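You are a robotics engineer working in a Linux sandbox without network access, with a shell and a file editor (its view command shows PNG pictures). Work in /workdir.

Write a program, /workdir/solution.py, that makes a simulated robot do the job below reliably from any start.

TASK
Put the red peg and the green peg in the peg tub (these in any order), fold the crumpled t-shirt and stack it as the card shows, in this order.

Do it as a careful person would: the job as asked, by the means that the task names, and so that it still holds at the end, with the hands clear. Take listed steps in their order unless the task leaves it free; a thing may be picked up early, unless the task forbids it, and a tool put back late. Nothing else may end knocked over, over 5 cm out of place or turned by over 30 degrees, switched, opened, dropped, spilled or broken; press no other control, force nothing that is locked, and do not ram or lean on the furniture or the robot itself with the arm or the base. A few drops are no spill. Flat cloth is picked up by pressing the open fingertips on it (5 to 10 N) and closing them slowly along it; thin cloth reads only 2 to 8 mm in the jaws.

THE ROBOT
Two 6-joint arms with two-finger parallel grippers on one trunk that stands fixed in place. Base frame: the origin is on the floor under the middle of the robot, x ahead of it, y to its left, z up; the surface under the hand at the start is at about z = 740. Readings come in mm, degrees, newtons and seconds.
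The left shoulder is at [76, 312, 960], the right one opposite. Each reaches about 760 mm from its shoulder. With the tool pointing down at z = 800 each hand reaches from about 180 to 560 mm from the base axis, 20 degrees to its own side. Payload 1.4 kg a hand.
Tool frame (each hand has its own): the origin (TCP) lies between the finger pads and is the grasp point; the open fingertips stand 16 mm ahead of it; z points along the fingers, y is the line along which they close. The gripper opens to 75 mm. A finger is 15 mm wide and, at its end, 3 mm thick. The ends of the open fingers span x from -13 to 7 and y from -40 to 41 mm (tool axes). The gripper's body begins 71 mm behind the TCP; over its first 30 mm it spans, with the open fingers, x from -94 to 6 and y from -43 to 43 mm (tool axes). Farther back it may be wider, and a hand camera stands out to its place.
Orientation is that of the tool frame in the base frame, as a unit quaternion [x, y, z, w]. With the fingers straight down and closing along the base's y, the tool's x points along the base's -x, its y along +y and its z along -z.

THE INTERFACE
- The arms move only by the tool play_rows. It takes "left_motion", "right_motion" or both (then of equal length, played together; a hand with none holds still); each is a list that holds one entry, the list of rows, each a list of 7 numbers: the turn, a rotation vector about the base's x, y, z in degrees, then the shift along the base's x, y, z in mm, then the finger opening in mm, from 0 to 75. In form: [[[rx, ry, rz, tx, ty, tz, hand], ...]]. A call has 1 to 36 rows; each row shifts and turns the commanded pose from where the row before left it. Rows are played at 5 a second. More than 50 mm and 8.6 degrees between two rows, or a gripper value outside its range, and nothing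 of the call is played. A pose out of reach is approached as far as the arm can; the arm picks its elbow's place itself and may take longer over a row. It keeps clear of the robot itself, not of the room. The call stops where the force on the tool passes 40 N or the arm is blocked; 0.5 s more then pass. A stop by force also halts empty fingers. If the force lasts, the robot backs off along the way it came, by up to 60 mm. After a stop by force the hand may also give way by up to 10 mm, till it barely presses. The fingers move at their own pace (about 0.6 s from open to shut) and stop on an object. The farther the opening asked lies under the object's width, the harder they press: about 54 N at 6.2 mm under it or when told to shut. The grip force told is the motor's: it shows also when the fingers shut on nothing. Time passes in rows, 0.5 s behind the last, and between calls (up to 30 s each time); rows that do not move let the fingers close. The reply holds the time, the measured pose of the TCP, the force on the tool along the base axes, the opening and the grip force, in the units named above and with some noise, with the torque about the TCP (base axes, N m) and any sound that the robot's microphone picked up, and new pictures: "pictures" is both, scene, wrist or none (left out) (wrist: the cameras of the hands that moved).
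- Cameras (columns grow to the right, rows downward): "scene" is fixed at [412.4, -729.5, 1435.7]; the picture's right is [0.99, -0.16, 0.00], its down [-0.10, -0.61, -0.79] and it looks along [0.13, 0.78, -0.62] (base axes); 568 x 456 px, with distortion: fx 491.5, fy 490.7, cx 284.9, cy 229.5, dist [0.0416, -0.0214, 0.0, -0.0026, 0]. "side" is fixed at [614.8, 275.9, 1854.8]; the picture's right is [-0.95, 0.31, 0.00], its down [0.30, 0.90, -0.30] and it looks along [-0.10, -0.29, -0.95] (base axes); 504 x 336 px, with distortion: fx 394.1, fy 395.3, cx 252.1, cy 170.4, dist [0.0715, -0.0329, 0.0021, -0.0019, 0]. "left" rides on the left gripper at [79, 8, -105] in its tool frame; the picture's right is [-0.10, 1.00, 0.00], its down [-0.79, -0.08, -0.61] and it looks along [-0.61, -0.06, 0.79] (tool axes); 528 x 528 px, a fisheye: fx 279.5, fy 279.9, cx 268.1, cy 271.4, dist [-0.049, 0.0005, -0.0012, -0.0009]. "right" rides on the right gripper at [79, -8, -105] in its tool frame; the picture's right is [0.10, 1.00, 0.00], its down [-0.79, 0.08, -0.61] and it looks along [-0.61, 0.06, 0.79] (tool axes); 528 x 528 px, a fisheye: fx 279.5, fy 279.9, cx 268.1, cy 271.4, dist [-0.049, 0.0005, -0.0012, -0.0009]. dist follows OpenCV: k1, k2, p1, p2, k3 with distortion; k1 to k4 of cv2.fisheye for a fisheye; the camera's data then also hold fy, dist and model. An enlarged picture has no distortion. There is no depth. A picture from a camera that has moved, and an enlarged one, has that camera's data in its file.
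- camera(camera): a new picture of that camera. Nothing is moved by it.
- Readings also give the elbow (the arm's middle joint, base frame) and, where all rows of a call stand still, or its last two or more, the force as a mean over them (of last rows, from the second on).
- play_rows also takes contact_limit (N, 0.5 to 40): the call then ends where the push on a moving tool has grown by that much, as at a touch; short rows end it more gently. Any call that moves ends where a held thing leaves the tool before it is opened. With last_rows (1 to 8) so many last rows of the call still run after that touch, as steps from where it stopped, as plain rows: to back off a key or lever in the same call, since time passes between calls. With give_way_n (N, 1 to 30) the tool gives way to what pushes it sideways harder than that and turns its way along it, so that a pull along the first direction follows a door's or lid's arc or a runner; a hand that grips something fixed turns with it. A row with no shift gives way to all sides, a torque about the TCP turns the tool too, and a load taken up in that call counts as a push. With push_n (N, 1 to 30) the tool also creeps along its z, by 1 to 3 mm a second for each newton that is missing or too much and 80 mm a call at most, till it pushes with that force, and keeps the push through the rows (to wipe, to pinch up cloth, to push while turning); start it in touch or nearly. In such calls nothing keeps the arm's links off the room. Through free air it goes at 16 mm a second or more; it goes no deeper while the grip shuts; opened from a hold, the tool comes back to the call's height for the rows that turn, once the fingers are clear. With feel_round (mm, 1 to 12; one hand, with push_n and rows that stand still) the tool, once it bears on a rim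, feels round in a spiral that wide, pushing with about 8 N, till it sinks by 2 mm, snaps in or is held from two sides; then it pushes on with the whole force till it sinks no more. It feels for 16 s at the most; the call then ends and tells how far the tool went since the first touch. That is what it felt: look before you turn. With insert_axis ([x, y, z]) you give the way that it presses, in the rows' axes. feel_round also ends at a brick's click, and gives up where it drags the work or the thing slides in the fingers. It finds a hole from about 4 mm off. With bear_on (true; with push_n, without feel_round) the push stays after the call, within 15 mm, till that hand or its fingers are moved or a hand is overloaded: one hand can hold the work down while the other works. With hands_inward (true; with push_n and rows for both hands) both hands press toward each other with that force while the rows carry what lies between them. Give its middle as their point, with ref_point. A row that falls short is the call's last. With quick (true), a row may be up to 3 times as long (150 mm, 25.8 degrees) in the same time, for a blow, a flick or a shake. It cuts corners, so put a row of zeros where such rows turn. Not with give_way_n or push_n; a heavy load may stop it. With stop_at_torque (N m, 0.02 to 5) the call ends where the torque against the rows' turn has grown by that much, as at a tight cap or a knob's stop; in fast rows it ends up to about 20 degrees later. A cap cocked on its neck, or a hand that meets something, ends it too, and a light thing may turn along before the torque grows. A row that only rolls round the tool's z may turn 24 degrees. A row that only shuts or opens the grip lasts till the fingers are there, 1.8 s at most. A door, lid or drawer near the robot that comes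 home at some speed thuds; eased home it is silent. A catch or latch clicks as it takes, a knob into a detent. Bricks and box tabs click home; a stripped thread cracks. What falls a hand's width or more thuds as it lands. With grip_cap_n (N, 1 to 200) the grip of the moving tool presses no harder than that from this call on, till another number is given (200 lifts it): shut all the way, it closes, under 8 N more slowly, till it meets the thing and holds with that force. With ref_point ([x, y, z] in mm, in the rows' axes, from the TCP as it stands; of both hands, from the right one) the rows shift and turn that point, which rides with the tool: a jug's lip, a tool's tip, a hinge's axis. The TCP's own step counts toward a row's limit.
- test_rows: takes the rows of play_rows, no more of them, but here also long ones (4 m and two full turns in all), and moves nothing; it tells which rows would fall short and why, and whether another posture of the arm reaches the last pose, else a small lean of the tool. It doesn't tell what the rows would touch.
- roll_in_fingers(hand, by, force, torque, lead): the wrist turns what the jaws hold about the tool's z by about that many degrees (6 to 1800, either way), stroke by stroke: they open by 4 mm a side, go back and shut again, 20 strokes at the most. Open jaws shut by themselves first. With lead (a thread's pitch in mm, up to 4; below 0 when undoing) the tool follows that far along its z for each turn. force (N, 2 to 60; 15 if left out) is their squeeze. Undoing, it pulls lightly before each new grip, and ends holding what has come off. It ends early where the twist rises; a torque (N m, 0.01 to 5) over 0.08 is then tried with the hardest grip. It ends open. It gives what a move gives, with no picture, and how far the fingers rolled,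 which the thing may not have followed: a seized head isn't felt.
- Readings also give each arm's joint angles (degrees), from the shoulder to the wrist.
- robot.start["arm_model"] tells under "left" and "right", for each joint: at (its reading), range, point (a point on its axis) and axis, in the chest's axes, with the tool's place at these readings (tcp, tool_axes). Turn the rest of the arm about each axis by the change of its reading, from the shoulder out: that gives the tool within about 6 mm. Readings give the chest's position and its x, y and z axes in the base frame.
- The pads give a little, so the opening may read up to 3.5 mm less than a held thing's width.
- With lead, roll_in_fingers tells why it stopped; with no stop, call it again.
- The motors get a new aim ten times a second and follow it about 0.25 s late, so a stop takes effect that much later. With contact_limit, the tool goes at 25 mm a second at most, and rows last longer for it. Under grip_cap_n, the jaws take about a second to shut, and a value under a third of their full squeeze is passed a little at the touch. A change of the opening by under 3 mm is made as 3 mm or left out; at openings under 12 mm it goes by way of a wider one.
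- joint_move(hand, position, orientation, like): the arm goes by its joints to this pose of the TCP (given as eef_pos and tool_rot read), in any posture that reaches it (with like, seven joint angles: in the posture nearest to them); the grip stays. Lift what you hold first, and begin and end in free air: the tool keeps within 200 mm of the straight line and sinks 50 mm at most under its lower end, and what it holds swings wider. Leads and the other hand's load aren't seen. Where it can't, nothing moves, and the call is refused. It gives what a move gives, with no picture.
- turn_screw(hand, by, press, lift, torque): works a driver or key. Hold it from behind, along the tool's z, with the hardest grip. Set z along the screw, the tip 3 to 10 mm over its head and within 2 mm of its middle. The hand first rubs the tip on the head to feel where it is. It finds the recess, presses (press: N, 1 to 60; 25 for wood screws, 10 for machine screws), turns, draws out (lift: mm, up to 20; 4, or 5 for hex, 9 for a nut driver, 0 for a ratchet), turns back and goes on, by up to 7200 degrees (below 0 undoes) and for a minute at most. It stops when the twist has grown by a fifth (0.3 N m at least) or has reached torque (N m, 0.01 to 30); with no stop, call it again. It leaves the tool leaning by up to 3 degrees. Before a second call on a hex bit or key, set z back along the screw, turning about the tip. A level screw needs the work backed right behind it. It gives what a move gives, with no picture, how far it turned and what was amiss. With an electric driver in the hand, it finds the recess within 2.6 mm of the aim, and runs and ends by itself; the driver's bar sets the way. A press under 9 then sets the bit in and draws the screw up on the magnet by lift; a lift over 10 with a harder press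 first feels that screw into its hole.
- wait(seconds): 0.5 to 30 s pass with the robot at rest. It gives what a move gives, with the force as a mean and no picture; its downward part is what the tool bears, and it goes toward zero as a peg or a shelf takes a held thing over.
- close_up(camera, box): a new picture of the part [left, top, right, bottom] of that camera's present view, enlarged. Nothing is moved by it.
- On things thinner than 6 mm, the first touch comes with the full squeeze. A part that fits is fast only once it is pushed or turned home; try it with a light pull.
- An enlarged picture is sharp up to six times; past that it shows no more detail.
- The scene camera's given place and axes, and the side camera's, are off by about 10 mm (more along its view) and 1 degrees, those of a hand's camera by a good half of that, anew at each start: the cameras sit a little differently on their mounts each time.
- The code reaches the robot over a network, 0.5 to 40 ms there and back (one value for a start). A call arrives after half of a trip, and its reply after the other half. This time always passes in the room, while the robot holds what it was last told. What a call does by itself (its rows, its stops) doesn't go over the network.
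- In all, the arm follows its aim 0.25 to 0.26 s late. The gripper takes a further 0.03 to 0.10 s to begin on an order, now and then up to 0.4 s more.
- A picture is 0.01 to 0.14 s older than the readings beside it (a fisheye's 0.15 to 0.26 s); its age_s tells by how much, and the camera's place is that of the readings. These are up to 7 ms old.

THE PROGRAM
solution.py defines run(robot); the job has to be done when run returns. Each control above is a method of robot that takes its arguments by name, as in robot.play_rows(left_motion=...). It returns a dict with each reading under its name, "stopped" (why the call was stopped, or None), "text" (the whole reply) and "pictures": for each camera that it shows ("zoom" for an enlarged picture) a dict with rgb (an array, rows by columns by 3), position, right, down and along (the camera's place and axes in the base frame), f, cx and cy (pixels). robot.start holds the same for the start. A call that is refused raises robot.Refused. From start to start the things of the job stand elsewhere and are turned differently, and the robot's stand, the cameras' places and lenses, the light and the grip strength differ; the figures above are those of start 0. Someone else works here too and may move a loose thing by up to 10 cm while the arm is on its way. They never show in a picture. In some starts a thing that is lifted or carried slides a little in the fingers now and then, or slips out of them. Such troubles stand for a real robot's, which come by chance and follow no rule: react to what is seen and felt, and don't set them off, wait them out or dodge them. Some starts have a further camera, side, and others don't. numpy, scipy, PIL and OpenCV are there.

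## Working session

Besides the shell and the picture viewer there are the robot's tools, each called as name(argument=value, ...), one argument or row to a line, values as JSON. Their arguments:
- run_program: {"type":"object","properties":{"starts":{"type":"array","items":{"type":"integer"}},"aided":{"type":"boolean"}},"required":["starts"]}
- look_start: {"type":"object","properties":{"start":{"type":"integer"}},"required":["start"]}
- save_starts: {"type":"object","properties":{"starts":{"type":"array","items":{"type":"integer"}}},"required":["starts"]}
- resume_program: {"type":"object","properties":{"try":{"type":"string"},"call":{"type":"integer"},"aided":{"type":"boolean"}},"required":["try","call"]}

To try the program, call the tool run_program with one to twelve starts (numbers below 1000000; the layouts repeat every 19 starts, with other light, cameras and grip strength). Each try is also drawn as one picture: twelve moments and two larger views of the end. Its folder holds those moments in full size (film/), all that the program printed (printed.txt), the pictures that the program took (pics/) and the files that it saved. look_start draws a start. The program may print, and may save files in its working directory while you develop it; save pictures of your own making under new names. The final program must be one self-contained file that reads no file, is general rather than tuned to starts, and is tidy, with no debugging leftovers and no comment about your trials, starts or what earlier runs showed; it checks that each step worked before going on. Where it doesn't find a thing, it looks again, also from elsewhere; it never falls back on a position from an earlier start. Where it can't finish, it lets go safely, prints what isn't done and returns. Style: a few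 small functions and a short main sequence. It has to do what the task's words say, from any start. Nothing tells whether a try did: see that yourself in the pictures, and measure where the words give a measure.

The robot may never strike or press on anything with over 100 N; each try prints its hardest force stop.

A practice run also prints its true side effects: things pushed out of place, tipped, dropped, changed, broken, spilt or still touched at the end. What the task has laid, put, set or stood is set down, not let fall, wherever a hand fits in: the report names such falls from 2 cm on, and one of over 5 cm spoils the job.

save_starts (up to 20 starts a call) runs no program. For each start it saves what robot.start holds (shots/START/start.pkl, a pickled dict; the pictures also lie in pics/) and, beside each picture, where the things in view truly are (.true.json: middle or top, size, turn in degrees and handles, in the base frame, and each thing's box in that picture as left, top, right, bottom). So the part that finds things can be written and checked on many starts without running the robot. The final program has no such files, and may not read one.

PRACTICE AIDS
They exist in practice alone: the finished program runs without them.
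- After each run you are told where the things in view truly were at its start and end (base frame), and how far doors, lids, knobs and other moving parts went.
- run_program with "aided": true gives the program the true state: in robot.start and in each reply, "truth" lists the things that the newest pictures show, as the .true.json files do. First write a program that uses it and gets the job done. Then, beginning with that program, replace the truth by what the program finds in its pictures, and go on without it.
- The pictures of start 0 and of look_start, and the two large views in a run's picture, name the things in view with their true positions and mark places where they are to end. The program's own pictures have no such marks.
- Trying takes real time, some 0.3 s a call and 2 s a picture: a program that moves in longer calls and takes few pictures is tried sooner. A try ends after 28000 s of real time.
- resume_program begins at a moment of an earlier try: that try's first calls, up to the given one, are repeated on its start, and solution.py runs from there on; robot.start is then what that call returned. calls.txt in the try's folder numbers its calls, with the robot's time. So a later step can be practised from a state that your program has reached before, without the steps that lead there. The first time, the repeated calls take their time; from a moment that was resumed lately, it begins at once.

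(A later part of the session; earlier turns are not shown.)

```bash
cd /workdir; cat my/things.py my/pegs.py; cat my/chain.py my/show.py my/lg.sh my/ld.py; ls runs | tail -30
```

```text
# ---------------------------------------------------------------- pegs, tub and pile

class Block:
    """A box that stands on the table; its size is length, width, height and how much smaller its foot is than its top."""

    def __init__(self, centre, facing, size):
        self.centre, self.facing, self.size = np.array(centre, float), facing, np.array(size, float)
        self.axes = np.array([way(facing), way(facing + 90)])

    def corners(self):
        return np.array([at(self.centre + (self.size[:2] - less) * (i, j) @ self.axes, height)
                         for i in (-0.5, 0.5) for j in (-0.5, 0.5) for height, less in ((0, self.size[3]), (self.size[2], 0))])

    def distance(self, xy):
        """How far places lie outside its foot."""
        return (np.abs((xy - self.centre) @ self.axes.T) - self.size[:2] / 2).max(-1)

    def cover(self, view, grid):
        """The cells of the table that it hides from a view."""
        d = self.corners() - view.place
        return grid.fill(hull((view.place + d * (TABLE - view.place[2]) / np.minimum(d[:, 2:], -1))[:, :2]))


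def hull(points):
    return cv2.convexHull(np.float32(points))[:, 0].astype(float)


def climb(score, guess, steps):
    """The arguments near a guess at which a score is highest."""
    simplex = guess + np.vstack([np.zeros(len(steps)), np.diag(steps)])
    return optimize.minimize(lambda x: -score(x), guess, method='Nelder-Mead', options={'initial_simplex': simplex, 'xatol': 0.4, 'fatol': np.inf}).x


def evidence(view, grid, colour, height=0.0):
    """For each cell: 1 where it shows the colour, -1 where it shows another, 0 where the view doesn't tell."""
    rgb, seen = view.above(grid, height)
    masks = colours(rgb)
    return seen * np.where(masks[colour], 1, ~masks['grey'] * -1)


def agreed(views, colour, height):
    """The cells of a level plane that show a colour in most of the views that look down on them."""
    return sum(evidence(view, MAP, colour, height) * ((view.place[2] - TABLE) / length(MAP.points() - view.place)) ** 4 for view in views) > 0.02


def blobs(mask, least):
    """The connected parts of a mask on the map that have at least that area, as places."""
    parts, count = ndimage.label(mask)
    return [MAP.xy(np.argwhere(parts == k)) for k in np.flatnonzero(np.bincount(parts[mask], minlength=1) * MAP.cell ** 2 >= least)]


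def fit_block(views, colour, guess):
    """The block near a guess whose outline best matches a colour in the views."""
    grid = Grid(guess.centre - guess.size[0] - 40, guess.centre + guess.size[0] + 40, max(1.0, guess.size[0] / 100))
    views = sorted(views, key=lambda view: -np.abs(evidence(view, grid, colour))[guess.cover(view, grid)].mean() * unit(view.place - at(guess.centre, 0))[2])[:3]
    maps = [evidence(view, grid, colour) for view in views]
    block = lambda x: Block(x[:2], x[2], guess.size)
    return block(climb(lambda x: sum(m[block(x).cover(view, grid)].sum() for view, m in zip(views, maps)), np.r_[guess.centre, guess.facing], (8, 8, 8)))


def spread(places):
    """The heading along which places spread most, and how far they spread along and across it."""
    sizes, axes = np.linalg.eigh(np.cov(places.T))
    return heading(axes[:, 1]), *np.sqrt(12 * sizes[::-1].clip(1))


def find_peg(views, colour):
    """The peg of a colour: a slim blot that isn't part of a print on yellow cloth."""
    yellow, found = agreed(views, 'yellow', 8), []
    for places in blobs(ndimage.binary_closing(agreed(views, colour, 8), iterations=2), 250):
        facing, long, wide = spread(places)
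        inside = MAP.fill(hull(places))
        doubt = abs(np.log(long / 70)) + abs(np.log(wide / 20)) / 2 + 2 * yellow[ndimage.binary_dilation(inside, iterations=5) & ~inside].mean()
        found.append((doubt, facing, *places.mean(0)))
    log('pegs', colour, np.round(found, 2).tolist())  # dev
    return fit_block(views, colour, Block(min(found)[2:], min(found)[1], PEG)) if found and min(found)[0] < 1 else None


def find_tub(views):
    """The tub: the largest blue blot."""
    places = max(blobs(agreed(views, 'blue', 25), 3000), key=len, default=None)
    if places is not None:
        return fit_block(views, 'blue', Block(places.mean(0), spread(places)[0], TUB))


def find_pile(views):
    """The pile, facing the way of its collars: the print's sun stands between its waves and the collar."""
    suns, waves = (blobs(agreed(views, colour, PILE[2]), 1200) for colour in ('red', 'teal'))
    pairs = [(abs(length(sun.mean(0) - wave.mean(0)) - 55), sun.mean(0), wave.mean(0)) for sun in suns for wave in waves]
    doubt, sun, wave = min(pairs, key=lambda pair: pair[0], default=(99, 0, 0))
    if doubt < 20:
        return fit_block(views, 'cloth', Block(sun + 30 * unit(sun - wave), heading(sun - wave), PILE))


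PEG, TUB, PILE = (72, 18, 14, 0), (128, 98, 45, 22), (212, 178, 34, 0)


# ---------------------------------------------------------------- putting the pegs away

def in_tub(views, tub, colour):
    outside = tub.distance(MAP.xy(np.argwhere(agreed(views, colour, 12))))
    return (outside < 0).sum() > max(50, 0.9 * (outside < 40).sum())


def tub_stance(hand, tub, blocks):
    return stance(hand, at(tub.centre - 10 * way(bearing(hand, tub.centre)), 28), tub.facing, 0.1, blocks, steepest=55)


def peg_stance(hand, peg, tub, blocks):
    """The cost of taking a peg to the tub, and the turn of the tool that holds it so that it will lie level in there."""
    into_tub, turned = tub_stance(hand, tub, blocks)
    cost, turned = stance(hand, at(peg.centre, 0), peg.facing, 1, blocks + [tub], tilt=min(turned[1], 30) if turned else 0)
    return cost + min(100, into_tub), turned


def take_peg(rig, hand, peg, turned):
    """Picks a peg up; tells whether the fingers hold it."""
    rig.dash({hand: PARK[hand], other(hand): PARK[other(hand)]})
    if rig.go({hand: [pose(peg.centre, height, *turned, grip=50) for height in (110, 30, -2)]}, [240, 160, 60]):
        rig.grip([hand], 0)
    rig.go({hand: rig.aim[hand] + (0, 0, 110, 0, 0, 0, 0)}, 160)
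    return 5 < rig.width(hand) < 30


def set_down(rig, hand, xy, height, turned):
    """Sets what the hand holds down at a place or, if the way there is barred, where it has got to."""
    there = rig.go({hand: [pose(xy, h, *turned) for h in (110, 70, height)]}, [200, 160, 60])
    rig.let_go([hand], min(OPEN, rig.width(hand) + 14), None if there else height)


def place_in_tub(rig, hand, tub, offset, blocks):
    """Lowers the peg into the tub, after a look whether the tub still stands there; tells whether it could."""
    level = rig.aim[hand][4]
    for _ in range(3):
        turned = tub_stance(hand, tub, blocks)[1]
        if turned is None or not rig.go({hand: pose(tub.centre, 110, *turned)}):
            return False
        seen = find_tub([rig.look(hand)])
        log('tub', vars(tub), seen and vars(seen))  # dev
        if seen is None or length(seen.centre - tub.centre) < 30:
            break
        tub = seen
    set_down(rig, hand, tub.centre + offset * tub.axes[0], 15 + abs(turned[1] - level) / 2, turned)
    return True


def shared_spot(views):
    """The free place on the table that both hands reach best."""
    free = MAP.xy(np.argwhere(ndimage.distance_transform_edt(agreed(views, 'wood', 0)) * MAP.cell > 45))
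    free = free[free[:, 0] > 300]
    return free[np.max([length(free - BASE[hand][:2]) for hand in BASE], 0).argmin()]


def move_peg(rig, views, colour, peg, tub, blocks):
    """Takes a peg to the tub or, if no hand reaches both, to where the other hand can take it."""
    takes = {hand: peg_stance(hand, peg, tub, blocks) for hand in BASE}
    hand = min(BASE, key=lambda hand: takes[hand][0])
    log('move', colour, hand, takes)  # dev
    if takes[hand][1] and take_peg(rig, hand, peg, takes[hand][1]) and not place_in_tub(rig, hand, tub, 13 if colour == 'red' else -13, blocks):
        spot = shared_spot(views)
        set_down(rig, hand, spot, 4, stance(hand, at(spot, 0), bearing(other(hand), spot), 0.2, blocks)[1] or rig.aim[hand][3:6])


def stow_pegs(rig, views, blocks):
    """Puts both pegs in the tub; gives the tub and the colours of the pegs that aren't in it."""
    left = ['red', 'green']
    for _ in range(9):
        tub = find_tub(views)
        if tub:
            left = [colour for colour in left if not in_tub(views, tub, colour)]
        if not left:
            break
        pegs = [(colour, peg) for colour in left if (peg := find_peg(views, colour))]
        log('stow', left, tub and vars(tub), [(c, vars(p)) for c, p in pegs])  # dev
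        if tub and pegs:
            move_peg(rig, views, *pegs[0], tub, blocks)
            rig.dash(PARK)
            views = [rig.overview(hand) for hand in BASE]
        else:
            views = rig.survey()
    return tub, left
exec(open('/workdir/my/ld.py').read())
import itertools
for st,fs in itertools.groupby(sorted(glob.glob('/workdir/runs/%s_start*/k*look.pkl'%sys.argv[1]),key=lambda f:(int(f.split('start')[1].split('/')[0]),f)),key=lambda f:f.split('start')[1].split('/')[0]):
  out=[]
  for f in fs:
    d,v,b=load(f); s=Shirt(v,b); t=d['truth']
    if not t: continue
    P=np.array(t['own_corners']+[t['neck']])[:,:2]; N=['H1','H2','S1','S2','N']
    L,R=s.tips(way(90))[0],s.tips(way(-90))[0]
    who=lambda q:(lambda n,g:n if g<45 else n.lower())(N[length(P-q).argmin()],length(P-q).min())
    shape,flat=s.recognise()
    out.append('%s-%s %d%s'%(who(L),who(R),length(L-R),' '+shape[:4].upper()+'^v'[1-int(s.waves>100)] if shape else ''))
  print(st.rjust(2),' | '.join(out))
import sys,glob,pickle
exec(''.join(open(f'/workdir/my/{n}.py').read() for n in ('kin','see')))
sys.path.insert(0,'/workdir/my'); import cam
def view_of(d):
    v=View.__new__(View); vars(v).update(d); return v
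def draw(f,G,key='view',mask=True):
    d=pickle.load(open(f,'rb')); v=view_of(d[key]); im=v.above(G,float(__import__('os').environ.get('H',3)))[0]
    im=np.ascontiguousarray(im[::-1,::-1]); px=lambda q:tuple(np.int32(np.array(G.shape)-1-G.cells(q))[::-1].tolist())
    if d.get('truth'):
        t=d['truth']
        for n,q in zip(('H1','H2','S1','S2','N'),t['own_corners']+[t['neck']]):
            cv2.circle(im,px(q),2,(255,0,255),-1); cv2.putText(im,n,px(q),0,.4,(0,0,255),1)
    for line in d.get('lines',[]):
        cv2.polylines(im,[np.array([px(q) for q in line])],False,(0,255,255),1)
    for q in d.get('marks',[]): cv2.drawMarker(im,px(q),(255,255,255),0,8)
    return im
if __name__=='__main__':
    cell=float(sys.argv[1]); cols=int(sys.argv[2]); import os; G=Grid(*eval(os.environ.get("G","(140,-700),(700,160)")),cell)
    fs=[f for p in sys.argv[3:] for f in sorted(glob.glob(p))]
    fs=[f for f in fs if 'view' in pickle.load(open(f,'rb'))]
    cam.sheet([draw(f,G) for f in fs],cols,'/workdir/my/a.png',[f.split('start')[1].split('/')[0]+' '+f.split('/')[-1][1:-4] for f in fs])
#!/bin/bash
grep -v -e '^pegs' -e '^locate' -e '^calib' /workdir/runs/$1/log.txt | sed -e "s/np.float64//g; s/array//g" | tr '\n' '~' | sed -e "s/'size'[^}]*}//g; s/\([0-9]\.[0-9]\)[0-9]*/\1/g; s/'centre': //g; s/'facing': //g" | tr '~' '\n' | cut -c1-${2:-230}
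import sys,glob,pickle,re
log=lambda *a:None
exec(''.join(open(f'/workdir/my/{n}.py').read() for n in ('kin','see','things','shirt')))
sys.path.insert(0,'/workdir/my'); import cam
np.set_printoptions(suppress=True,linewidth=200,precision=2)
def view_of(d):
    v=View.__new__(View); vars(v).update(d); return v
def load(f):
    d=pickle.load(open(f,'rb')); v=view_of(d['view']); blocks=[Block(b['centre'],b['facing'],b['size']) for b in d.get('blocks',[])]
    return d,v,blocks
def name(f): return f.split('start')[1].replace('/k',' ')[:-4]
032_start6
032_start7
032_start8
033_start0
033_start1
033_start10
033_start12
033_start16
033_start2
033_start3
033_start4
033_start5
033_start6
033_start7
033_start8
034_start0
034_start16
034_start8
035_start0
035_start1
035_start10
035_start11
035_start13
035_start14
035_start15
035_start17
035_start18
035_start2
035_start5
035_start7
```

```bash
cd /workdir; python3 my/chain.py 035; for s in 0 1 2 7 11 15 17; do echo "== $s"; grep -E '^held|^near|^strip|^half|^packet|^stack|^##.*(held|near|strip|packet|end)' runs/035_start$s/log.txt | cut -c1-330; done; tail -20 runs/035_start15/log.txt | cut -c1-200
```

```text
 0 n-h1 231 | h1-S1 377 | S2-S1 463 | S2-S1 490 YOKEv | H1-S1 476 | H1-S1 512 DIAGv
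 1 h2-h1 237 | h1-S1 372 | S2-S1 482 | S2-S1 494 YOKEv | H1-S1 494 | H1-S1 528 DIAGv
 2 n-s2 238 | h1-S1 355 | S2-S1 453 | S2-S1 494 YOKEv | H1-S1 486 | H1-S1 508 | H1-S1 504 | H1-S1 512 | S2-S1 442 | S2-S1 480 YOKEv | H1-S1 514 | H1-S1 520 DIAGv
 5 h2-h1 243 | h1-S1 394 | h1-S1 475 | S1-h1 443 | S1-h1 450 | S1-S2 502 | S1-S2 504 YOKEv | H2-S2 487 | H2-S2 514 DIAGv | H2-S2 506 DIAGv | H2-S2 498 DIAGv | H1-n 448 SIDE^
 7 n-h1 240 | h1-S1 410 | S2-S1 464 | S2-S1 486 YOKEv | H1-S1 492 | H1-S1 522 | H1-S1 509 | H1-S1 524 DIAGv
10 h2-s2 239 | h1-N 330 | H1-n 468 | H1-n 482 | h1-N 449 | s1-h1 458 | n-h1 454 | S1-h1 458 | S1-H1 442 | S1-S2 472 | S1-S2 478 YOKEv | H2-S2 472
11 n-s2 241 | s2-S1 406 | S2-S1 478 | S2-S1 498 YOKEv | H1-S1 500 | H1-S1 526 DIAGv
13 h2-h1 235 | h1-S1 356 | H1-S1 489 | N-H1 458 | N-H1 468 | S2-H2 460 | S2-H2 495 YOKE^ | S1-H1 474 | S1-H1 512 | N-H1 442 | N-H1 446 | H1-n 500
14 h2-h1 240 | h1-S1 379 | S2-S1 485 | S2-S1 496 YOKEv | H1-S1 515 | H1-S1 520 DIAGv | H2-N 420 | n-H1 426 | n-H1 485 SIDE^ | S1-H1 485 | S1-H1 528 | H2-S2 481
15 n-h1 243 | h1-S1 382 | S2-S1 490 | S2-S1 492 YOKEv | H1-S1 512 | H1-S1 526 DIAGv
17 h2-h1 238 | h1-S1 368 | H1-S1 462 | S1-H1 464 | S1-H1 524 | H2-S2 506 | H2-S2 514 DIAGv
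18 h2-h1 233 | h1-S1 384 | h1-S1 476 | S1-h1 446 | S1-h1 448 | S1-h1 460 | S1-h1 462 | S1-H1 482 | S1-h1 504 | S1-S2 501 | S1-S2 510 YOKEv | H2-S2 486
== 0
## 7 held t=217.0 open 0.61 top 784.0 [[326, -147, 765], [428, -142, 742], [614, -421, 744], [367, -494, 766], [381, -498, 742]]
held [ 292.7 -123.5] -77 0.177 [[-28, -38, -39, -44, -52, -55, -59, -78, -92, -98], [36, 155, 156, 158, 159, 180, 189, 233, 251, 241]] [-11.7 370.7] 86 341 0
## 8 near t=225.9 open 0.61 top 784.0 [[319, -140, 757], [428, -142, 742], [614, -421, 744], [361, -493, 748], [381, -498, 742]]
near [ 284.6 -129.3] -74 0.201 [[-30, -37, -41, -48, -58, -61, -77, -99, -111, -18], [46, 160, 158, 158, 156, 175, 183, 225, 240, 234]] 234 0.7
## 9 strip t=238.8 open 0.44 top 784.0 [[325, -143, 756], [437, -166, 742], [365, -491, 754], [345, -496, 748], [379, -500, 742]]
strip [[-28, -37, -41, -48, -58, -62, -83, -110, -122, -34], [48, 130, 143, 125, 110, 98, 91, 94, 97, 96]] 151 72
## 10 strip t=250.2 open 0.41 top 783.0 [[281, -125, 750], [292, -143, 753], [371, -465, 753], [353, -483, 748], [388, -482, 742]]
strip [[-67, -61, -61, -67, -70, -69, -92, -110, -115, 22], [53, 64, 71, 79, 81, 85, 95, 104, 110, 108]]
## 11 end t=265.7 open 0.41 top 783.0 [[281, -125, 750], [292, -143, 753], [371, -465, 753], [353, -483, 748], [388, -482, 742]]
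## 12 end t=270.4 open 0.41 top 783.0 [[281, -125, 750], [292, -143, 753], [371, -465, 753], [353, -483, 748], [388, -482, 742]]
== 1
## 7 held t=243.3 open 0.5 top 788.0 [[336, -108, 757], [382, -127, 742], [598, -337, 746], [365, -451, 764], [395, -456, 742]]
held [ 230.4 -104.8] -71 0.232 [[0, 16, 6, -4, -16, -25, -32, -51, -69, -74], [0, 105, 163, 163, 163, 164, 165, 257, 282, 210]] [ 20.4 365.1] 61 296 0
## 8 near t=253.2 open 0.5 top 779.0 [[336, -111, 760], [382, -127, 742], [598, -337, 746], [370, -455, 751], [393, -457, 742]]
near [231.4 -98. ] -73 0.241 [[0, 11, 3, -4, -14, -22, -26, -44, -63, -59], [0, 102, 161, 162, 162, 165, 178, 270, 283, 193]] 285 0.92
## 9 strip t=267.1 open 0.34 top 802.0 [[341, -115, 759], [405, -157, 742], [262, -472, 767], [363, -460, 750], [387, -462, 742]]
strip [[0, 14, 4, -5, -18, -28, -31, -51, -72, -82], [0, 104, 150, 152, 125, 96, 90, 91, 95, 97]] 103 47
## 10 end t=282.6 open 0.34 top 802.0 [[341, -115, 759], [405, -157, 742], [262, -472, 767], [363, -460, 750], [387, -462, 742]]
## 11 end t=287.4 open 0.34 top 802.0 [[341, -115, 759], [405, -157, 742], [262, -472, 767], [363, -460, 750], [387, -462, 742]]
== 2
## 13 held t=348.3 open 0.65 top 778.0 [[332, -150, 757], [464, -123, 742], [601, -453, 749], [358, -485, 771], [374, -510, 742]]
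held [ 323.9 -136.5] -82 0.111 [[-63, -62, -66, -71, -73, -69, -79, -96, -104, -80], [153, 155, 157, 159, 161, 162, 209, 230, 247, 175]] [ -1.3 341.2] 101 340 15
## 14 near t=357.6 open 0.64 top 777.0 [[332, -150, 757], [464, -123, 742], [601, -453, 749], [387, -482, 760], [380, -509, 742]]
near [ 317.8 -130.9] -82 0.121 [[-61, -59, -62, -67, -69, -65, -68, -82, -87, -44], [157, 158, 160, 162, 164, 165, 203, 230, 248, 173]] 243 0.7
## 15 strip t=370.4 open 0.45 top 780.0 [[340, -153, 759], [428, -157, 758], [333, -505, 768], [379, -487, 757], [375, -512, 742]]
strip [[-55, -54, -62, -68, -69, -66, -72, -90, -96, -54], [33, 129, 119, 110, 102, 95, 95, 99, 101, 101]] 127 43
## 16 strip t=381.0 open 0.45 top 779.0 [[313, -138, 760], [351, -137, 751], [334, -481, 775], [380, -485, 757], [376, -512, 742]]
strip [[-71, -65, -66, -70, -71, -67, -72, -90, -96, -54], [69, 78, 86, 95, 100, 104, 105, 105, 104, 101]]
half {'left': array([ 263.8, -170.2]), 'right': array([ 376.2, -136.4])} 100 -142
## 17 packet t=400.7 open 0.28 top 783.0 [[343, -293, 773], [377, -332, 755], [279, -216, 751], [326, -217, 746], [325, -256, 742]]
packet ((317.0307922363281, -235.2461700439453), (224.00672912597656, 246.82911682128906), 7.125016689300537)
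stack [ 308.9 -136.5] [276.3 121. ] 3.076875099935714
## 18 end t=422.1 open 0.36 top 824.0 [[378, 233, 764], [361, 32, 774], [329, 93, 786], [282, 159, 786], [323, 157, 793]]
## 19 end t=426.5 open 0.36 top 824.0 [[378, 233, 764], [361, 32, 774], [329, 93, 786], [282, 159, 786], [323, 157, 793]]
== 7
## 9 held t=245.5 open 0.62 top 778.0 [[342, -245, 767], [461, -219, 742], [625, -497, 745], [376, -548, 771], [390, -558, 742]]
held [ 326.9 -201.8] -80 0.178 [[-60, -70, -69, -76, -81, -83, -90, -103, -114, -37], [90, 154, 157, 161, 165, 162, 215, 233, 247, 174]] [-19.  347.1] 105 337 15
## 10 near t=254.2 open 0.61 top 777.0 [[343, -252, 763], [461, -219, 742], [625, -497, 744], [401, -544, 763], [394, -557, 742]]
near [ 318.4 -200.9] -78 0.182 [[-56, -68, -68, -74, -78, -78, -83, -93, -101, -53], [70, 157, 158, 162, 164, 162, 209, 227, 242, 187]] 239 0.92
## 11 strip t=269.5 open 0.44 top 789.0 [[344, -254, 763], [467, -235, 742], [376, -548, 764], [400, -546, 757], [394, -557, 742]]
strip [[-54, -69, -68, -74, -79, -79, -85, -95, -102, -53], [51, 148, 138, 122, 100, 95, 85, 88, 87, 87]] 147 60
## 12 strip t=280.8 open 0.41 top 783.0 [[332, -245, 756], [343, -213, 757], [360, -540, 778], [401, -545, 757], [394, -556, 742]]
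strip [[-68, -76, -74, -78, -80, -79, -85, -95, -101, -53], [73, 75, 76, 77, 78, 78, 82, 86, 88, 87]]
half {'left': array([ 272.3, -242.1]), 'right': array([ 383. , -202.1])} 100 -112
## 13 packet t=306.8 open 0.26 top 791.0 [[325, -281, 742], [355, -247, 746], [277, -212, 756], [317, -212, 748], [323, -226, 741]]
packet ((305.0044250488281, -177.06639099121094), (207.53927612304688, 224.70118713378906), 3.814074993133545)
stack [306.2 -87.5] [337. 109.] 2.653862433089106
## 14 end t=333.1 open 0.37 top 817.0 [[376, 198, 751], [404, 11, 758], [429, 77, 784], [424, 175, 785], [458, 61, 778]]
## 15 end t=337.5 open 0.37 top 817.0 [[376, 198, 751], [404, 11, 758], [429, 77, 784], [424, 175, 785], [458, 61, 778]]
== 11
## 7 held t=206.8 open 0.58 top 779.0 [[335, -166, 758], [427, -159, 742], [600, -446, 744], [366, -493, 760], [401, -480, 742]]
held [ 326.8 -129.8] -80 0.202 [[-43, -56, -60, -66, -71, -74, -79, -88, -107, -58], [104, 128, 150, 162, 173, 177, 206, 223, 235, 201]] [-18.5 352.4] 92 345 15
## 8 near t=214.5 open 0.59 top 779.0 [[335, -167, 760], [427, -159, 742], [600, -446, 744], [367, -489, 747], [401, -480, 742]]
near [ 324.3 -119.3] -81 0.243 [[-42, -57, -62, -66, -70, -72, -72, -81, -99, -31], [-7, 126, 149, 162, 174, 181, 200, 226, 240, 213]] 235 0.92
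## 9 strip t=227.5 open 0.41 top 791.0 [[336, -168, 760], [432, -168, 742], [356, -492, 770], [365, -488, 741], [395, -481, 742]]
strip [[-40, -56, -62, -66, -70, -72, -72, -81, -97, -31], [-11, 128, 120, 112, 105, 100, 95, 101, 99, 103]] 123 54
## 10 strip t=238.5 open 0.42 top 788.0 [[329, -165, 761], [366, -134, 758], [351, -475, 773], [366, -487, 743], [395, -480, 742]]
strip [[-48, -63, -66, -68, -72, -73, -74, -81, -99, -19], [77, 109, 112, 108, 102, 96, 98, 101, 99, 107]]
half {'left': array([ 289.8, -158.5]), 'right': array([ 417.3, -146.8])} 96 -95
## 11 packet t=258.6 open 0.32 top 783.0 [[328, -339, 742], [408, -322, 742], [304, -189, 763], [311, -213, 755], [357, -223, 742]]
packet ((342.6328125, -210.0680389404297), (244.1912384033203, 263.2699279785156), 4.4846062660217285)
stack [ 332.  -100.7] [338.2  93.2] 8.098132473522668
## 12 end t=278.8 open 0.34 top 833.0 [[405, 204, 766], [374, -53, 742], [336, 70, 786], [317, 157, 791], [351, 81, 790]]
## 13 end t=283.2 open 0.34 top 833.0 [[405, 204, 766], [374, -53, 742], [336, 70, 786], [317, 157, 791], [351, 81, 790]]
== 15
## 7 held t=218.4 open 0.7 top 777.0 [[340, -151, 753], [439, -106, 742], [626, -397, 744], [372, -462, 765], [403, -514, 742]]
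held [ 303.7 -133. ] -74 0.092 [[-50, -55, -62, -76, -87, -93, -106, -120, -132, -98], [154, 159, 160, 159, 161, 162, 200, 232, 249, 220]] [-31.3 334. ] 121 328 15
## 8 near t=226.9 open 0.67 top 771.0 [[340, -149, 752], [439, -106, 742], [626, -397, 744], [436, -442, 751], [406, -515, 742]]
near [ 302.  -129.7] -75 0.085 [[-51, -59, -63, -68, -72, -74, -78, -90, -98, -95], [154, 158, 159, 160, 163, 164, 207, 234, 251, 203]] 249 0.92
## 9 strip t=242.8 open 0.46 top 779.0 [[341, -149, 753], [448, -138, 744], [363, -483, 762], [437, -440, 748], [412, -514, 742]]
strip [[-50, -59, -63, -68, -73, -74, -78, -88, -96, -96], [105, 146, 122, 101, 88, 88, 86, 92, 97, 92]] 148 41
## 10 strip t=253.9 open 0.45 top 781.0 [[333, -139, 746], [327, -136, 760], [359, -478, 766], [437, -440, 749], [412, -514, 742]]
strip [[-58, -62, -65, -70, -73, -75, -78, -88, -96, -96], [80, 87, 89, 90, 90, 89, 86, 93, 97, 92]]
half {'left': array([ 265.7, -155.8]), 'right': array([ 360., -109.])} 104 -130
## 11 packet t=273.4 open 0.27 top 780.0 [[354, -268, 750], [371, -265, 742], [252, -223, 750], [332, -185, 747], [306, -259, 741]]
packet ((292.7569885253906, -187.09597778320312), (216.7649383544922, 224.77304077148438), 15.843083381652832)
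== 17
## 8 held t=238.1 open 0.62 top 776.0 [[512, -154, 742], [344, -149, 753], [374, -499, 761], [606, -388, 744], [410, -504, 742]]
held [ 357.6 -103.6] -91 0.194 [[0, -76, -77, -80, -79, -78, -71, -62, -73, -78], [0, 171, 170, 167, 162, 163, 230, 261, 260, 149]] [ 18.9 395.4] 71 350 0
## 9 near t=248.0 open 0.62 top 776.0 [[512, -154, 742], [343, -149, 753], [370, -496, 756], [606, -388, 744], [410, -504, 742]]
near [365.7 -98.2] -94 0.206 [[0, -81, -82, -83, -82, -79, -70, -55, -64, -67], [0, 163, 163, 163, 162, 163, 256, 259, 193, 144]] 209 0.92
## 10 strip t=268.9 open 0.48 top 805.0 [[512, -153, 746], [343, -152, 753], [387, -494, 755], [424, -473, 764], [431, -505, 742]]
strip [[0, -83, -80, -79, -78, -73, -62, -47, -48, -47], [0, 151, 141, 141, 136, 124, 114, 127, 105, 100]] 154 40
## 11 strip t=280.2 open 0.41 top 806.0 [[376, -105, 764], [350, -151, 752], [391, -491, 756], [448, -437, 754], [433, -501, 742]]
strip [[0, -77, -76, -77, -76, -71, -62, -47, -48, -47], [38, 66, 62, 79, 88, 97, 119, 111, 109, 103]]
half {'left': array([ 299. , -149.3]), 'right': array([ 425.8, -148.5])} 92 -71
## 12 packet t=299.6 open 0.27 top 798.0 [[413, -330, 745], [359, -300, 750], [365, -208, 755], [425, -159, 754], [408, -221, 742]]
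packet ((362.1109619140625, -195.67039489746094), (270.7829284667969, 195.02503967285156), 88.09085083007812)
stack [351.  -89.7] [314.2 179.8] 2.2162401246370043
## 13 end t=320.5 open 0.33 top 826.0 [[379, 81, 776], [380, 253, 798], [328, 212, 798], [346, 48, 750], [359, 180, 807]]
## 14 end t=324.9 open 0.33 top 826.0 [[379, 81, 776], [380, 253, 798], [328, 212, 798], [346, 48, 750], [359, 180, 807]]
    ~~~~~^^^^^^^^^^^^^^^^^^^
  File "solution.py", line 798, in pinch
    if not rig.dash({hand: moved(spot, z=hover) for hand, spot in spots.items()}):
           ~~~~~~~~^^^^^^^^^^^^^^^^^^^^^^^^^^^^^^^^^^^^^^^^^^^^^^^^^^^^^^^^^^^^^^
  File "solution.py", line 447, in dash
    return self.go(paths, 450, quick=True)
           ~~~~~~~^^^^^^^^^^^^^^^^^^^^^^^^
  File "solution.py", line 415, in go
    return self.play(self.plan(paths, speed, options.get('quick')), **options)
           ~~~~~~~~~^^^^^^^^^^^^^^^^^^^^^^^^^^^^^^^^^^^^^^^^^^^^^^^^^^^^^^^^^^
  File "solution.py", line 398, in play
    self.last = self.robot.play_rows(**motion(rows, first), **options)
                ~~~~~~~~~~~~~~~~~~~~^^^^^^^^^^^^^^^^^^^^^^^^^^^^^^^^^^
           ~~~~~~~~~~~~^^
Refused: 80.0 is not a number from 0 to 75
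```

```bash
cd /workdir; H=3 G="(170,-620),(680,-40)" python3 my/show.py 1.6 5 'runs/035_start2/k1[3-7]*' 'runs/035_start7/k09*' 'runs/035_start7/k1[0-3]*' 'runs/035_start15/k0[7-9]*' 'runs/035_start15/k1[01]*' 'runs/035_start11/k0[7-9]*' 'runs/035_start11/k1[01]*'
```

```text
(no output)
```

View /workdir/my/a.png

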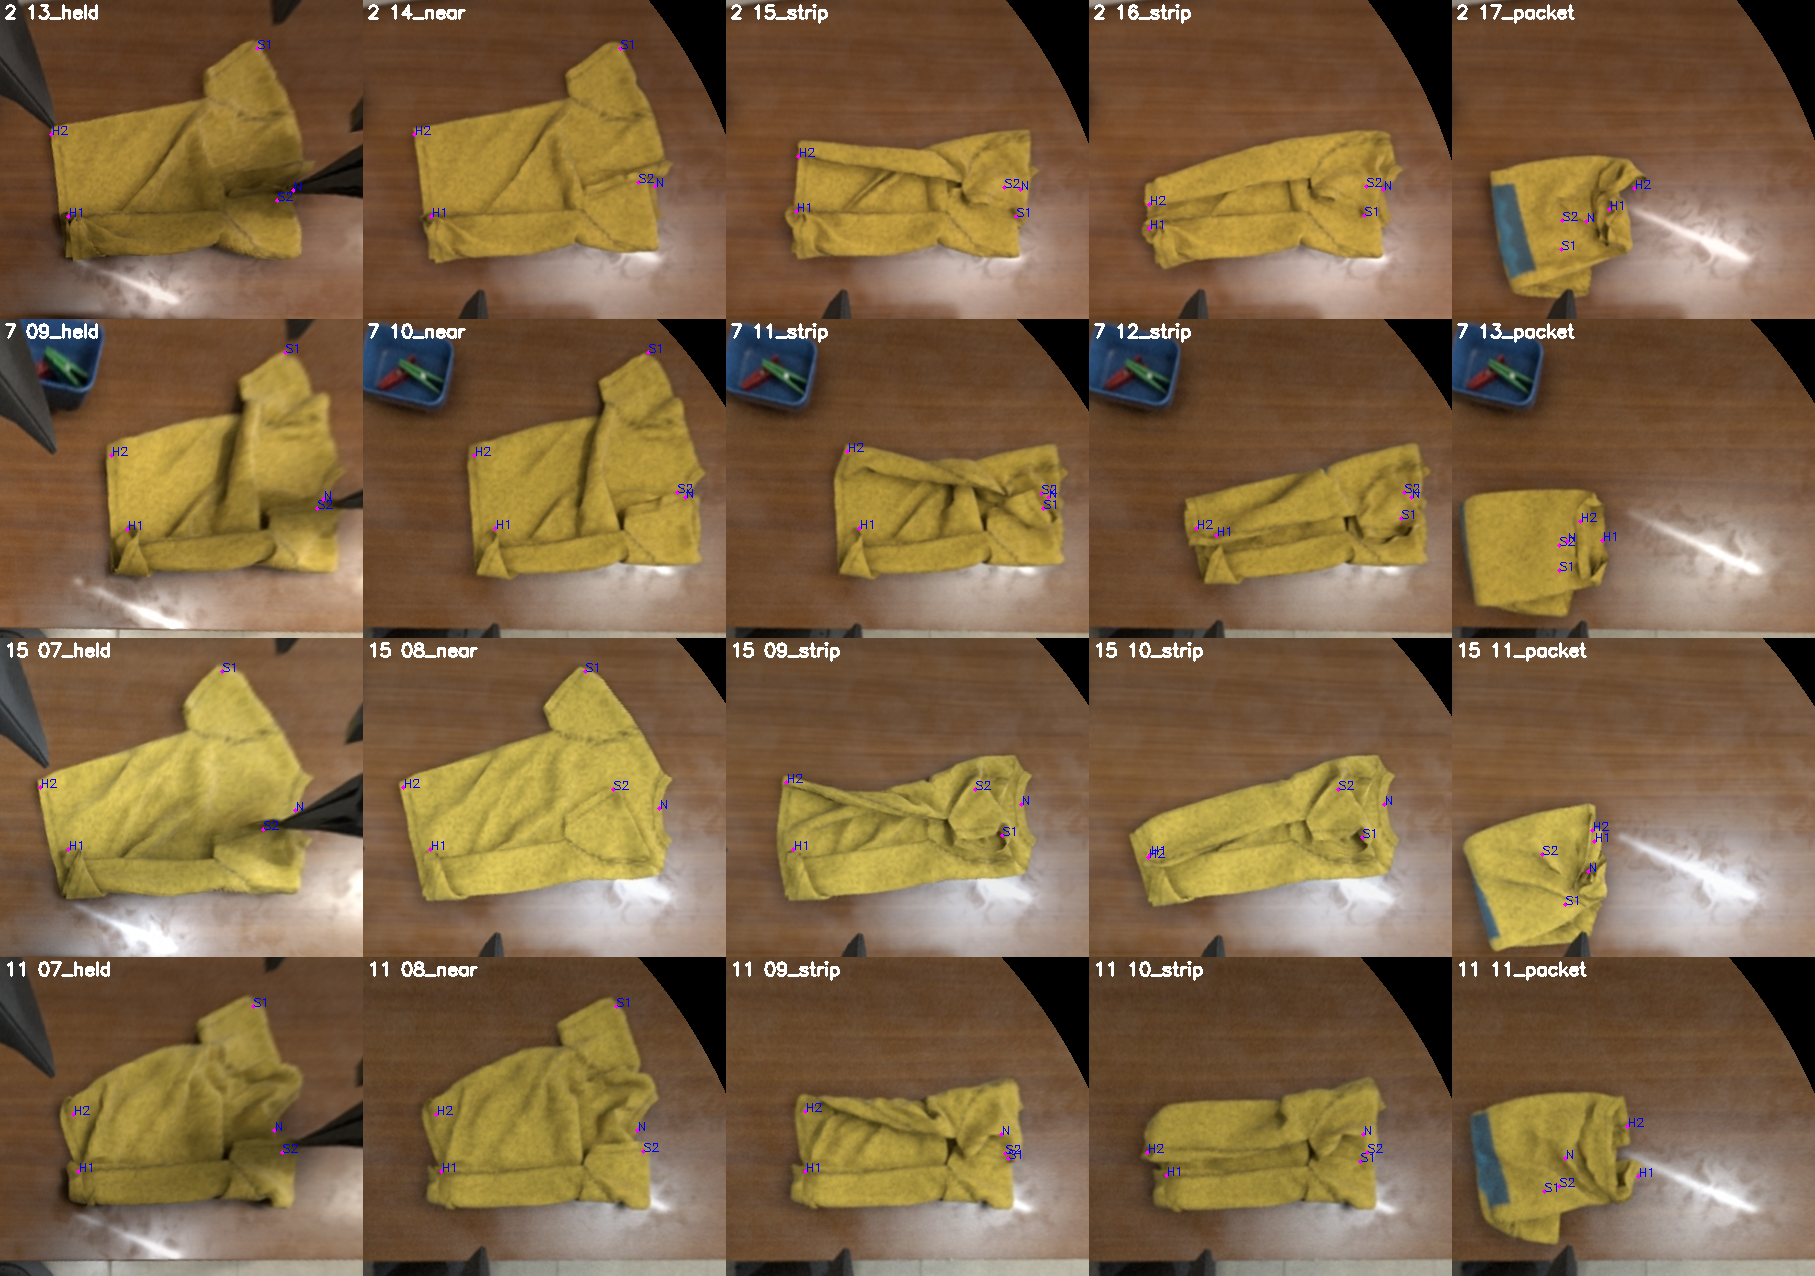

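```bash
cd /workdir; H=55 G="(150,-100),(520,340)" python3 my/show.py 1.2 4 'runs/035_start2/k*end*' 'runs/035_start7/k*end*' 'runs/035_start11/k*end*' 'runs/035_start17/k*end*'; cp my/a.png my/b.png;  H=3 G="(170,-620),(680,-40)" python3 my/show.py 1.6 5 'runs/035_start0/k0[6-9]*' 'runs/035_start0/k10*' 'runs/035_start1/k0[6-9]*'  'runs/035_start1/k10*' 'runs/035_start17/k0[89]*' 'runs/035_start17/k1[012]*'
```

```text
(no output)
```

View /workdir/my/b.png

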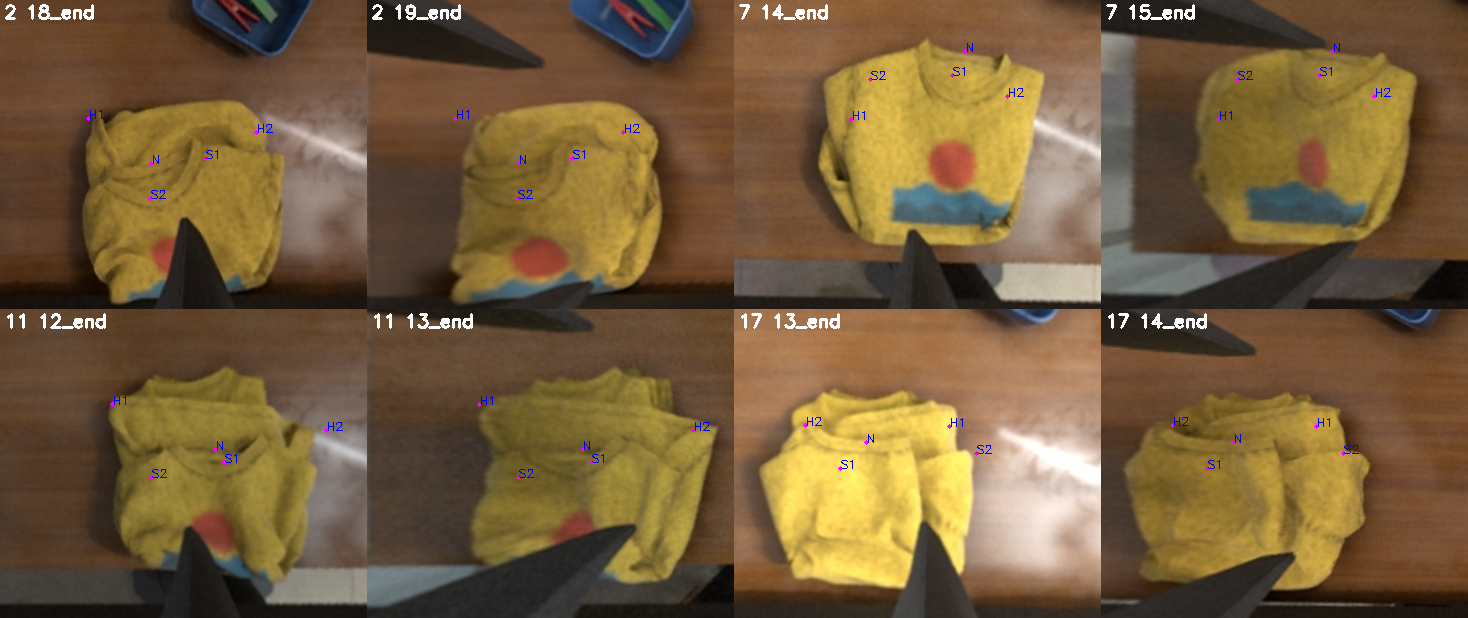

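View /workdir/my/a.png

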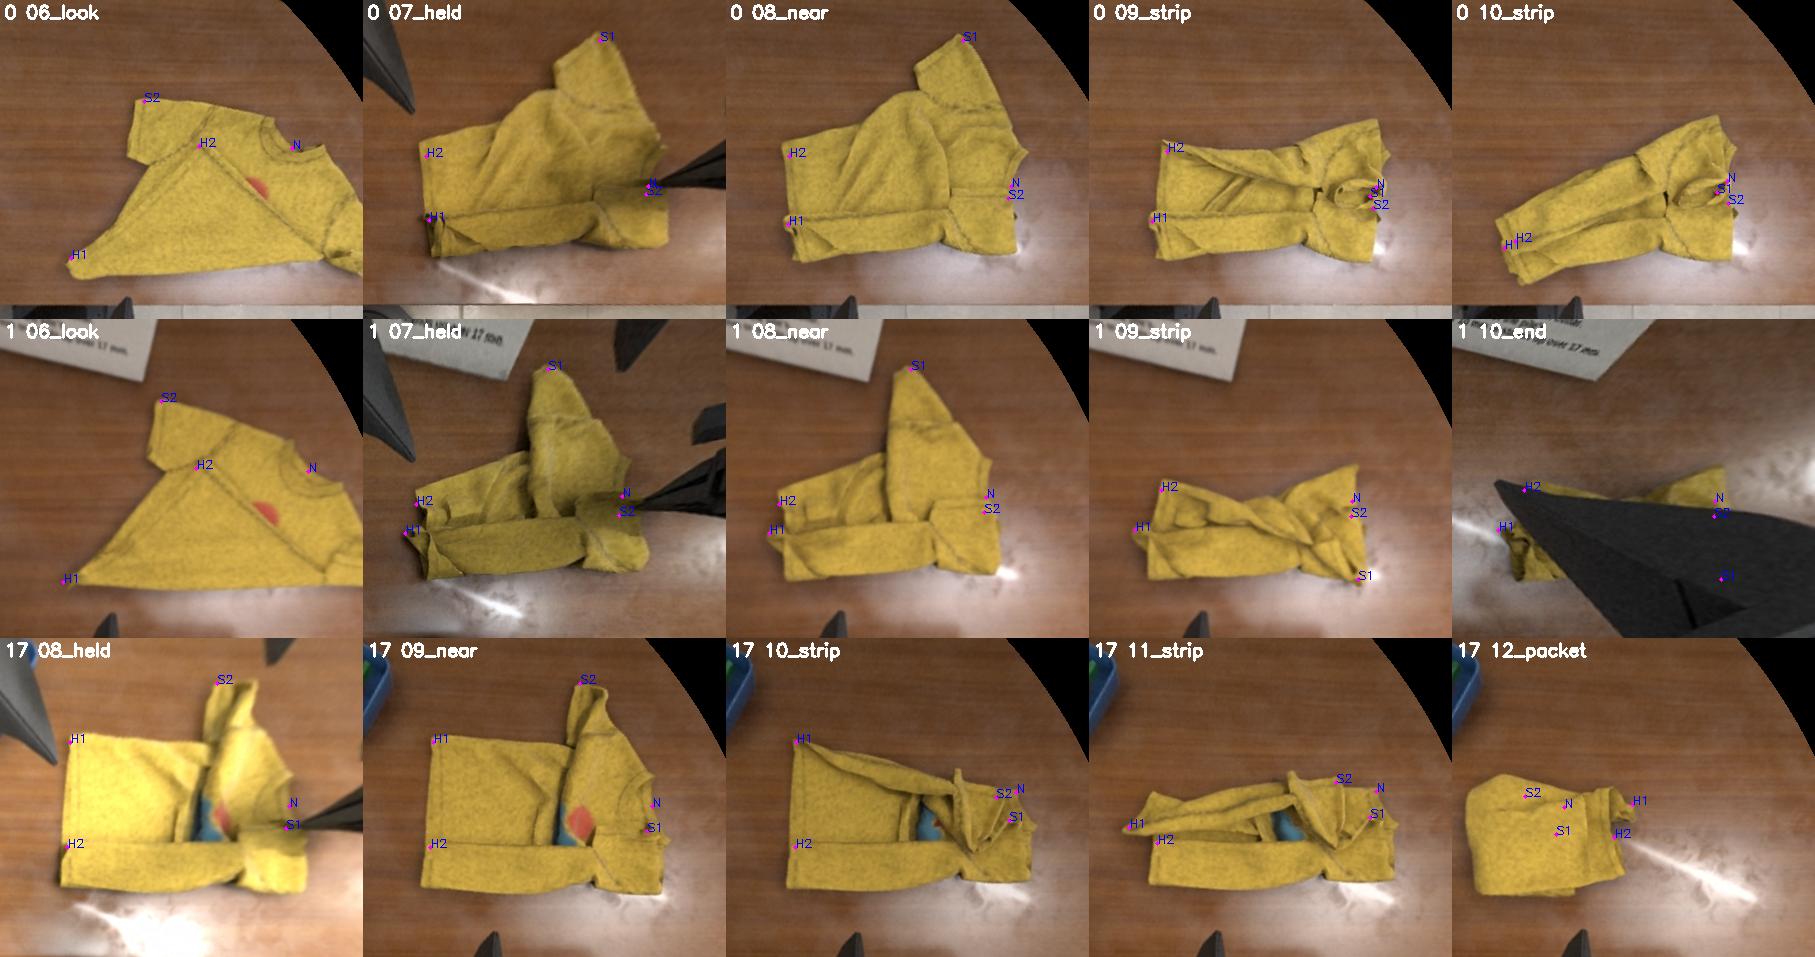

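```bash
cd /workdir; H=3 G="(170,-640),(700,-40)" python3 my/show.py 2.0 6 'runs/033_start*/k*held*' 'runs/032_start*/k*held*'; for s in runs/033_start*; do echo $s; grep -E '^held|^stretch' $s/log.txt | tail -4 | cut -c1-250; done; diff my/old/fold_033.py my/fold.py | head -70
```

```text
runs/033_start0
stretch 424 3 [-6.  4. -7.] [-2.  1. -4.]
stretch 449 11 [-0. -2. -1.] [-2.  3. -4.]
stretch 476 3 [-1.  1. -3.] [ 2. -1.  3.]
stretch 501 11 [-0. -0. -2.] [-3.  4. -2.]
runs/033_start1
stretch 502 14 [ 2. -3. -1.] [ 6. -4.  6.]
stretch 437 2 [ 7. -8.  6.] [-5.  2. -7.]
stretch 462 5 [-1.  1. -2.] [ 5. -3.  6.]
stretch 487 5 [-1.  1. -2.] [ 6. -3.  6.]
runs/033_start10
stretch 487 12 [-2.  2. -4.] [ 6. -4.  7.]
stretch 440 4 [-6.  6. -7.] [-3.  4. -5.]
stretch 465 7 [-0. -1. -1.] [ 3. -1.  3.]
stretch 490 12 [-2.  2. -4.] [ 4. -2.  5.]
runs/033_start12
stretch 448 0 [-3.  4. -6.] [ 5. -5.  7.]
stretch 473 4 [-1.  0. -2.] [-4.  6. -8.]
stretch 498 6 [-0. -1. -0.] [-6.  6. -8.]
held [ 376.4 -109.4] -87.1238200037641 0.151 (np.float64(-0.05017773063420457), np.float64(-112.68611579117679)) [-70.7 344.2] 305 (585, 320, 590, 440)
runs/033_start16
stretch 451 2 [-2.  2. -4.] [-6.  5. -9.]
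stretch 476 5 [ 1. -2.  0.] [-2.  2. -3.]
stretch 501 7 [ 2. -3.  0.] [-5.  6. -8.]
held [ 380.5 -124.4] -88.51946706751852 0.077 (np.float64(-0.06868013429139493), np.float64(-111.08557476814254)) [-67.3 349. ] 325 (585, 320, 590, 440)
runs/033_start2
stretch 394 4 [-3.  5. -6.] [-4.  2. -7.]
stretch 419 7 [ 0. -0. -2.] [-4.  5. -9.]
stretch 444 7 [ 0. -3.  1.] [ 5. -4.  7.]
stretch 469 10 [-2.  3. -3.] [-6.  6. -9.]
runs/033_start3
stretch 470 6 [-0. -0. -1.] [-6.  5. -8.]
stretch 495 13 [-2.  1. -3.] [ 6. -4.  7.]
stretch 469 7 [ 3. -5.  1.] [ 6. -5.  6.]
stretch 494 10 [ 1. -2.  2.] [ 0. -0.  1.]
runs/033_start4
stretch 458 7 [ 2. -2.  1.] [-3.  4. -4.]
stretch 483 14 [-1. -0. -2.] [-5.  6. -7.]
stretch 456 2 [-6.  7. -8.] [ 5. -3.  5.]
stretch 481 5 [-2.  1. -3.] [-4.  5. -5.]
runs/033_start5
stretch 481 8 [ 0. -2.  1.] [-6.  6. -8.]
stretch 448 -1 [ 6. -7.  5.] [-4.  4. -6.]
stretch 473 4 [ 0. -2.  2.] [-3.  4. -5.]
stretch 498 7 [ 2. -3.  1.] [1. 1. 2.]
runs/033_start6
stretch 458 6 [-0.  0. -3.] [-6.  4. -7.]
stretch 483 5 [ 1. -1. -1.] [ 3. -0.  4.]
stretch 475 3 [-3.  4. -4.] [-6.  4. -7.]
stretch 500 7 [-0. -0. -2.] [-4.  4. -3.]
runs/033_start7
stretch 463 8 [-0. -0.  0.] [-6.  5. -8.]
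stretch 488 12 [ 0. -1.  1.] [ 6. -4.  7.]
stretch 460 4 [-7.  4. -7.] [ 1. -0.  2.]
stretch 485 8 [ 0.  0. -2.] [-5.  6. -9.]
runs/033_start8
stretch 420 4 [-3.  5. -6.] [ 4. -3.  6.]
stretch 445 9 [-3.  4. -4.] [-6.  7. -9.]
stretch 470 10 [-2.  2. -3.] [ 6. -4.  8.]
held [ 379.7 -116.3] -88.26353557099654 0.069 None [-72.4 375.1] 345 (585, 320, 590, 440)
6,7d5
< LENGTH = 222.0
< FOLD_Y = -110.0
9,12c7,10
< AT_HEM = {'left': (-126, 4, 0), 'right': (-68, -10, 0)}
< HEM_UP = {'left': (-145, -4, 18), 'right': (-76, -14, 0)}
< AT_FOLD = {'left': (44, 6, -9), 'right': (115, 26, 0)}
< RAISED = {'left': (30, 8, -22), 'right': (120, 30, -14)}
---
> AT_HEM = {'left': (-115, 12, 0), 'right': (-68, -6, 0)}
> HEM_UP = {'left': (-120, 18, 10), 'right': (-68, -6, 0)}
> AT_FOLD = {'left': (48, 8, -6), 'right': (110, 24, 0)}
> RAISED = {'left': (35, 0, -16), 'right': (105, 35, 0)}
16c14,21
< OVER_THE_FOLD = ((0.2, 0.7, HEM_UP), (0.6, 0.78, HEM_UP), (0, 0.98, HEM_UP), (-0.75, 0.38, AT_HEM), (-0.98, 0.14, AT_HEM))
---
> LAY = ((595, 400, 610, 505), (580, 360, 590, 470), (525, 305, 535, 425), (420, 185, 420, 295), (236, 52, 240, 125))
> TURN_IN = ((268, 58, 285, 118), (310, 48, 335, 80), (338, 16, 368, 26))
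> OVER_THE_FOLD = ((155, 170), (0, 195), (-140, 110), (-198, 25))
> 
> 
> def free_y(blocks, x):
>     """How far to the left the table is free, up to an x."""
>     return min(block.corners()[:, 1].min() for block in blocks if block.corners()[:, 0].min() < x)
20c25
<     """Lays the shirt face down with its collar to the right and turns the held side in; tells whether the rest lies flat."""
---
>     """Lays the shirt down with its collar to the right and turns the held side in; tells whether the rest lies flat and face down."""
23,25c28,30
<     left_y = min(-150, *(block.corners()[:, 1].min() - 35 for block in blocks))
<     steps = [(400, 400, 440, 470), (595, 390, 605, 460), DIP, (420, 170, 420, 275), (236, 52, 240, 125), (246, 58, 250, 112), (285, 44, 290, 70), (306, 16, 322, 24)]
<     if not (lift(rig) and carry(rig, steps, GAP, [220, 220, 200, 200, 200, 110, 110, 110], left_y)):
---
>     left_y = min(-150, free_y(blocks, 700) - 35)
>     gap = stretch(rig, (410, 505), left_y)
>     if not (gap and carry(rig, LAY + TURN_IN, gap - SLACK, [200] * len(LAY) + [110] * len(TURN_IN), left_y)):
33,36c38,40
<     misfit, flat = shirt.fit(SHAPES['whole'][0], [-90], 330)
<     edge = shirt.edge(flat, -1, 100, 300)
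<     log('held', flat.hem, flat.facing, '%.3f' % misfit, edge, flat.own(rig.tip('right')[:2]), GAP, DIP)  # dev
<     more = np.clip(2 * (-np.polyval(edge, 320) - HALF_WIDTH), -20, 80) if edge else 0
---
>     misfit, flat = shirt.fit('sided', 330)
>     near = -np.median(shirt.sides(flat, range(260, 380, 10))[:, 0])
>     log('held', flat.hem, round(flat.facing), '%.3f' % misfit, shirt.sides(flat, range(20, 420, 40)).T.astype(int).tolist(), flat.own(rig.tip('right')[:2]), round(near), round(gap), SLACK)  # dev
38c42
<     rig.go({'right': moved(rig.aim['right'], *(more * flat.axes[0]), -6)}, 80)
---
>     rig.go({'right': moved(rig.aim['right'], *(np.clip(2 * (near - HALF_WIDTH), -20, 80) * flat.axes[0]), -6)}, 80)
40c44
<     return misfit < 0.4 and not shirt.face_up
---
>     return misfit < 0.25 and shirt.waves < 1000
43,45c47,49
< def flip(rig, edge, inward, flap, blocks):
<     """Turns a flap of that width over by its edge with the right hand."""
<     if not take(rig, ['right'], lambda hand, deeper: grasp_pose(hand, edge, unit(inward), 22 + deeper, 30 + deeper, blocks)):
---
> def flip(rig, edge, end, blocks):
>     """Turns a flap over with the right hand, so that a place on its edge comes to lie at end."""
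>     if not take(rig, ['right'], lambda hand, deeper: grasp_pose(hand, edge, unit(end - edge), 22 + deeper, 30 + deeper, blocks)):
47,49c51,53
<     spot, end = rig.aim['right'], edge + (2 * flap - 20) * inward
<     rig.go({'right': [pose(spot[:2] + share * (end - spot[:2]), height, spot[3], (1 - share) * spot[4])
<                       for share, height in ((0.12, 0.3 * flap), (0.5, 0.65 * flap), (0.85, 0.4 * flap + 5), (1, 18))]}, 150)
---
>     spot, radius = rig.aim['right'], length(end - edge) / 2
>     rig.go({'right': [pose(spot[:2] + share * (end - spot[:2]), max(18, height * radius), spot[3], (1 - share) * spot[4])
>                       for share, height in ((0.12, 0.5 * ARC), (0.5, ARC), (0.85, 0.65 * ARC), (1, 0))]}, 150)
57,60c61,64
```

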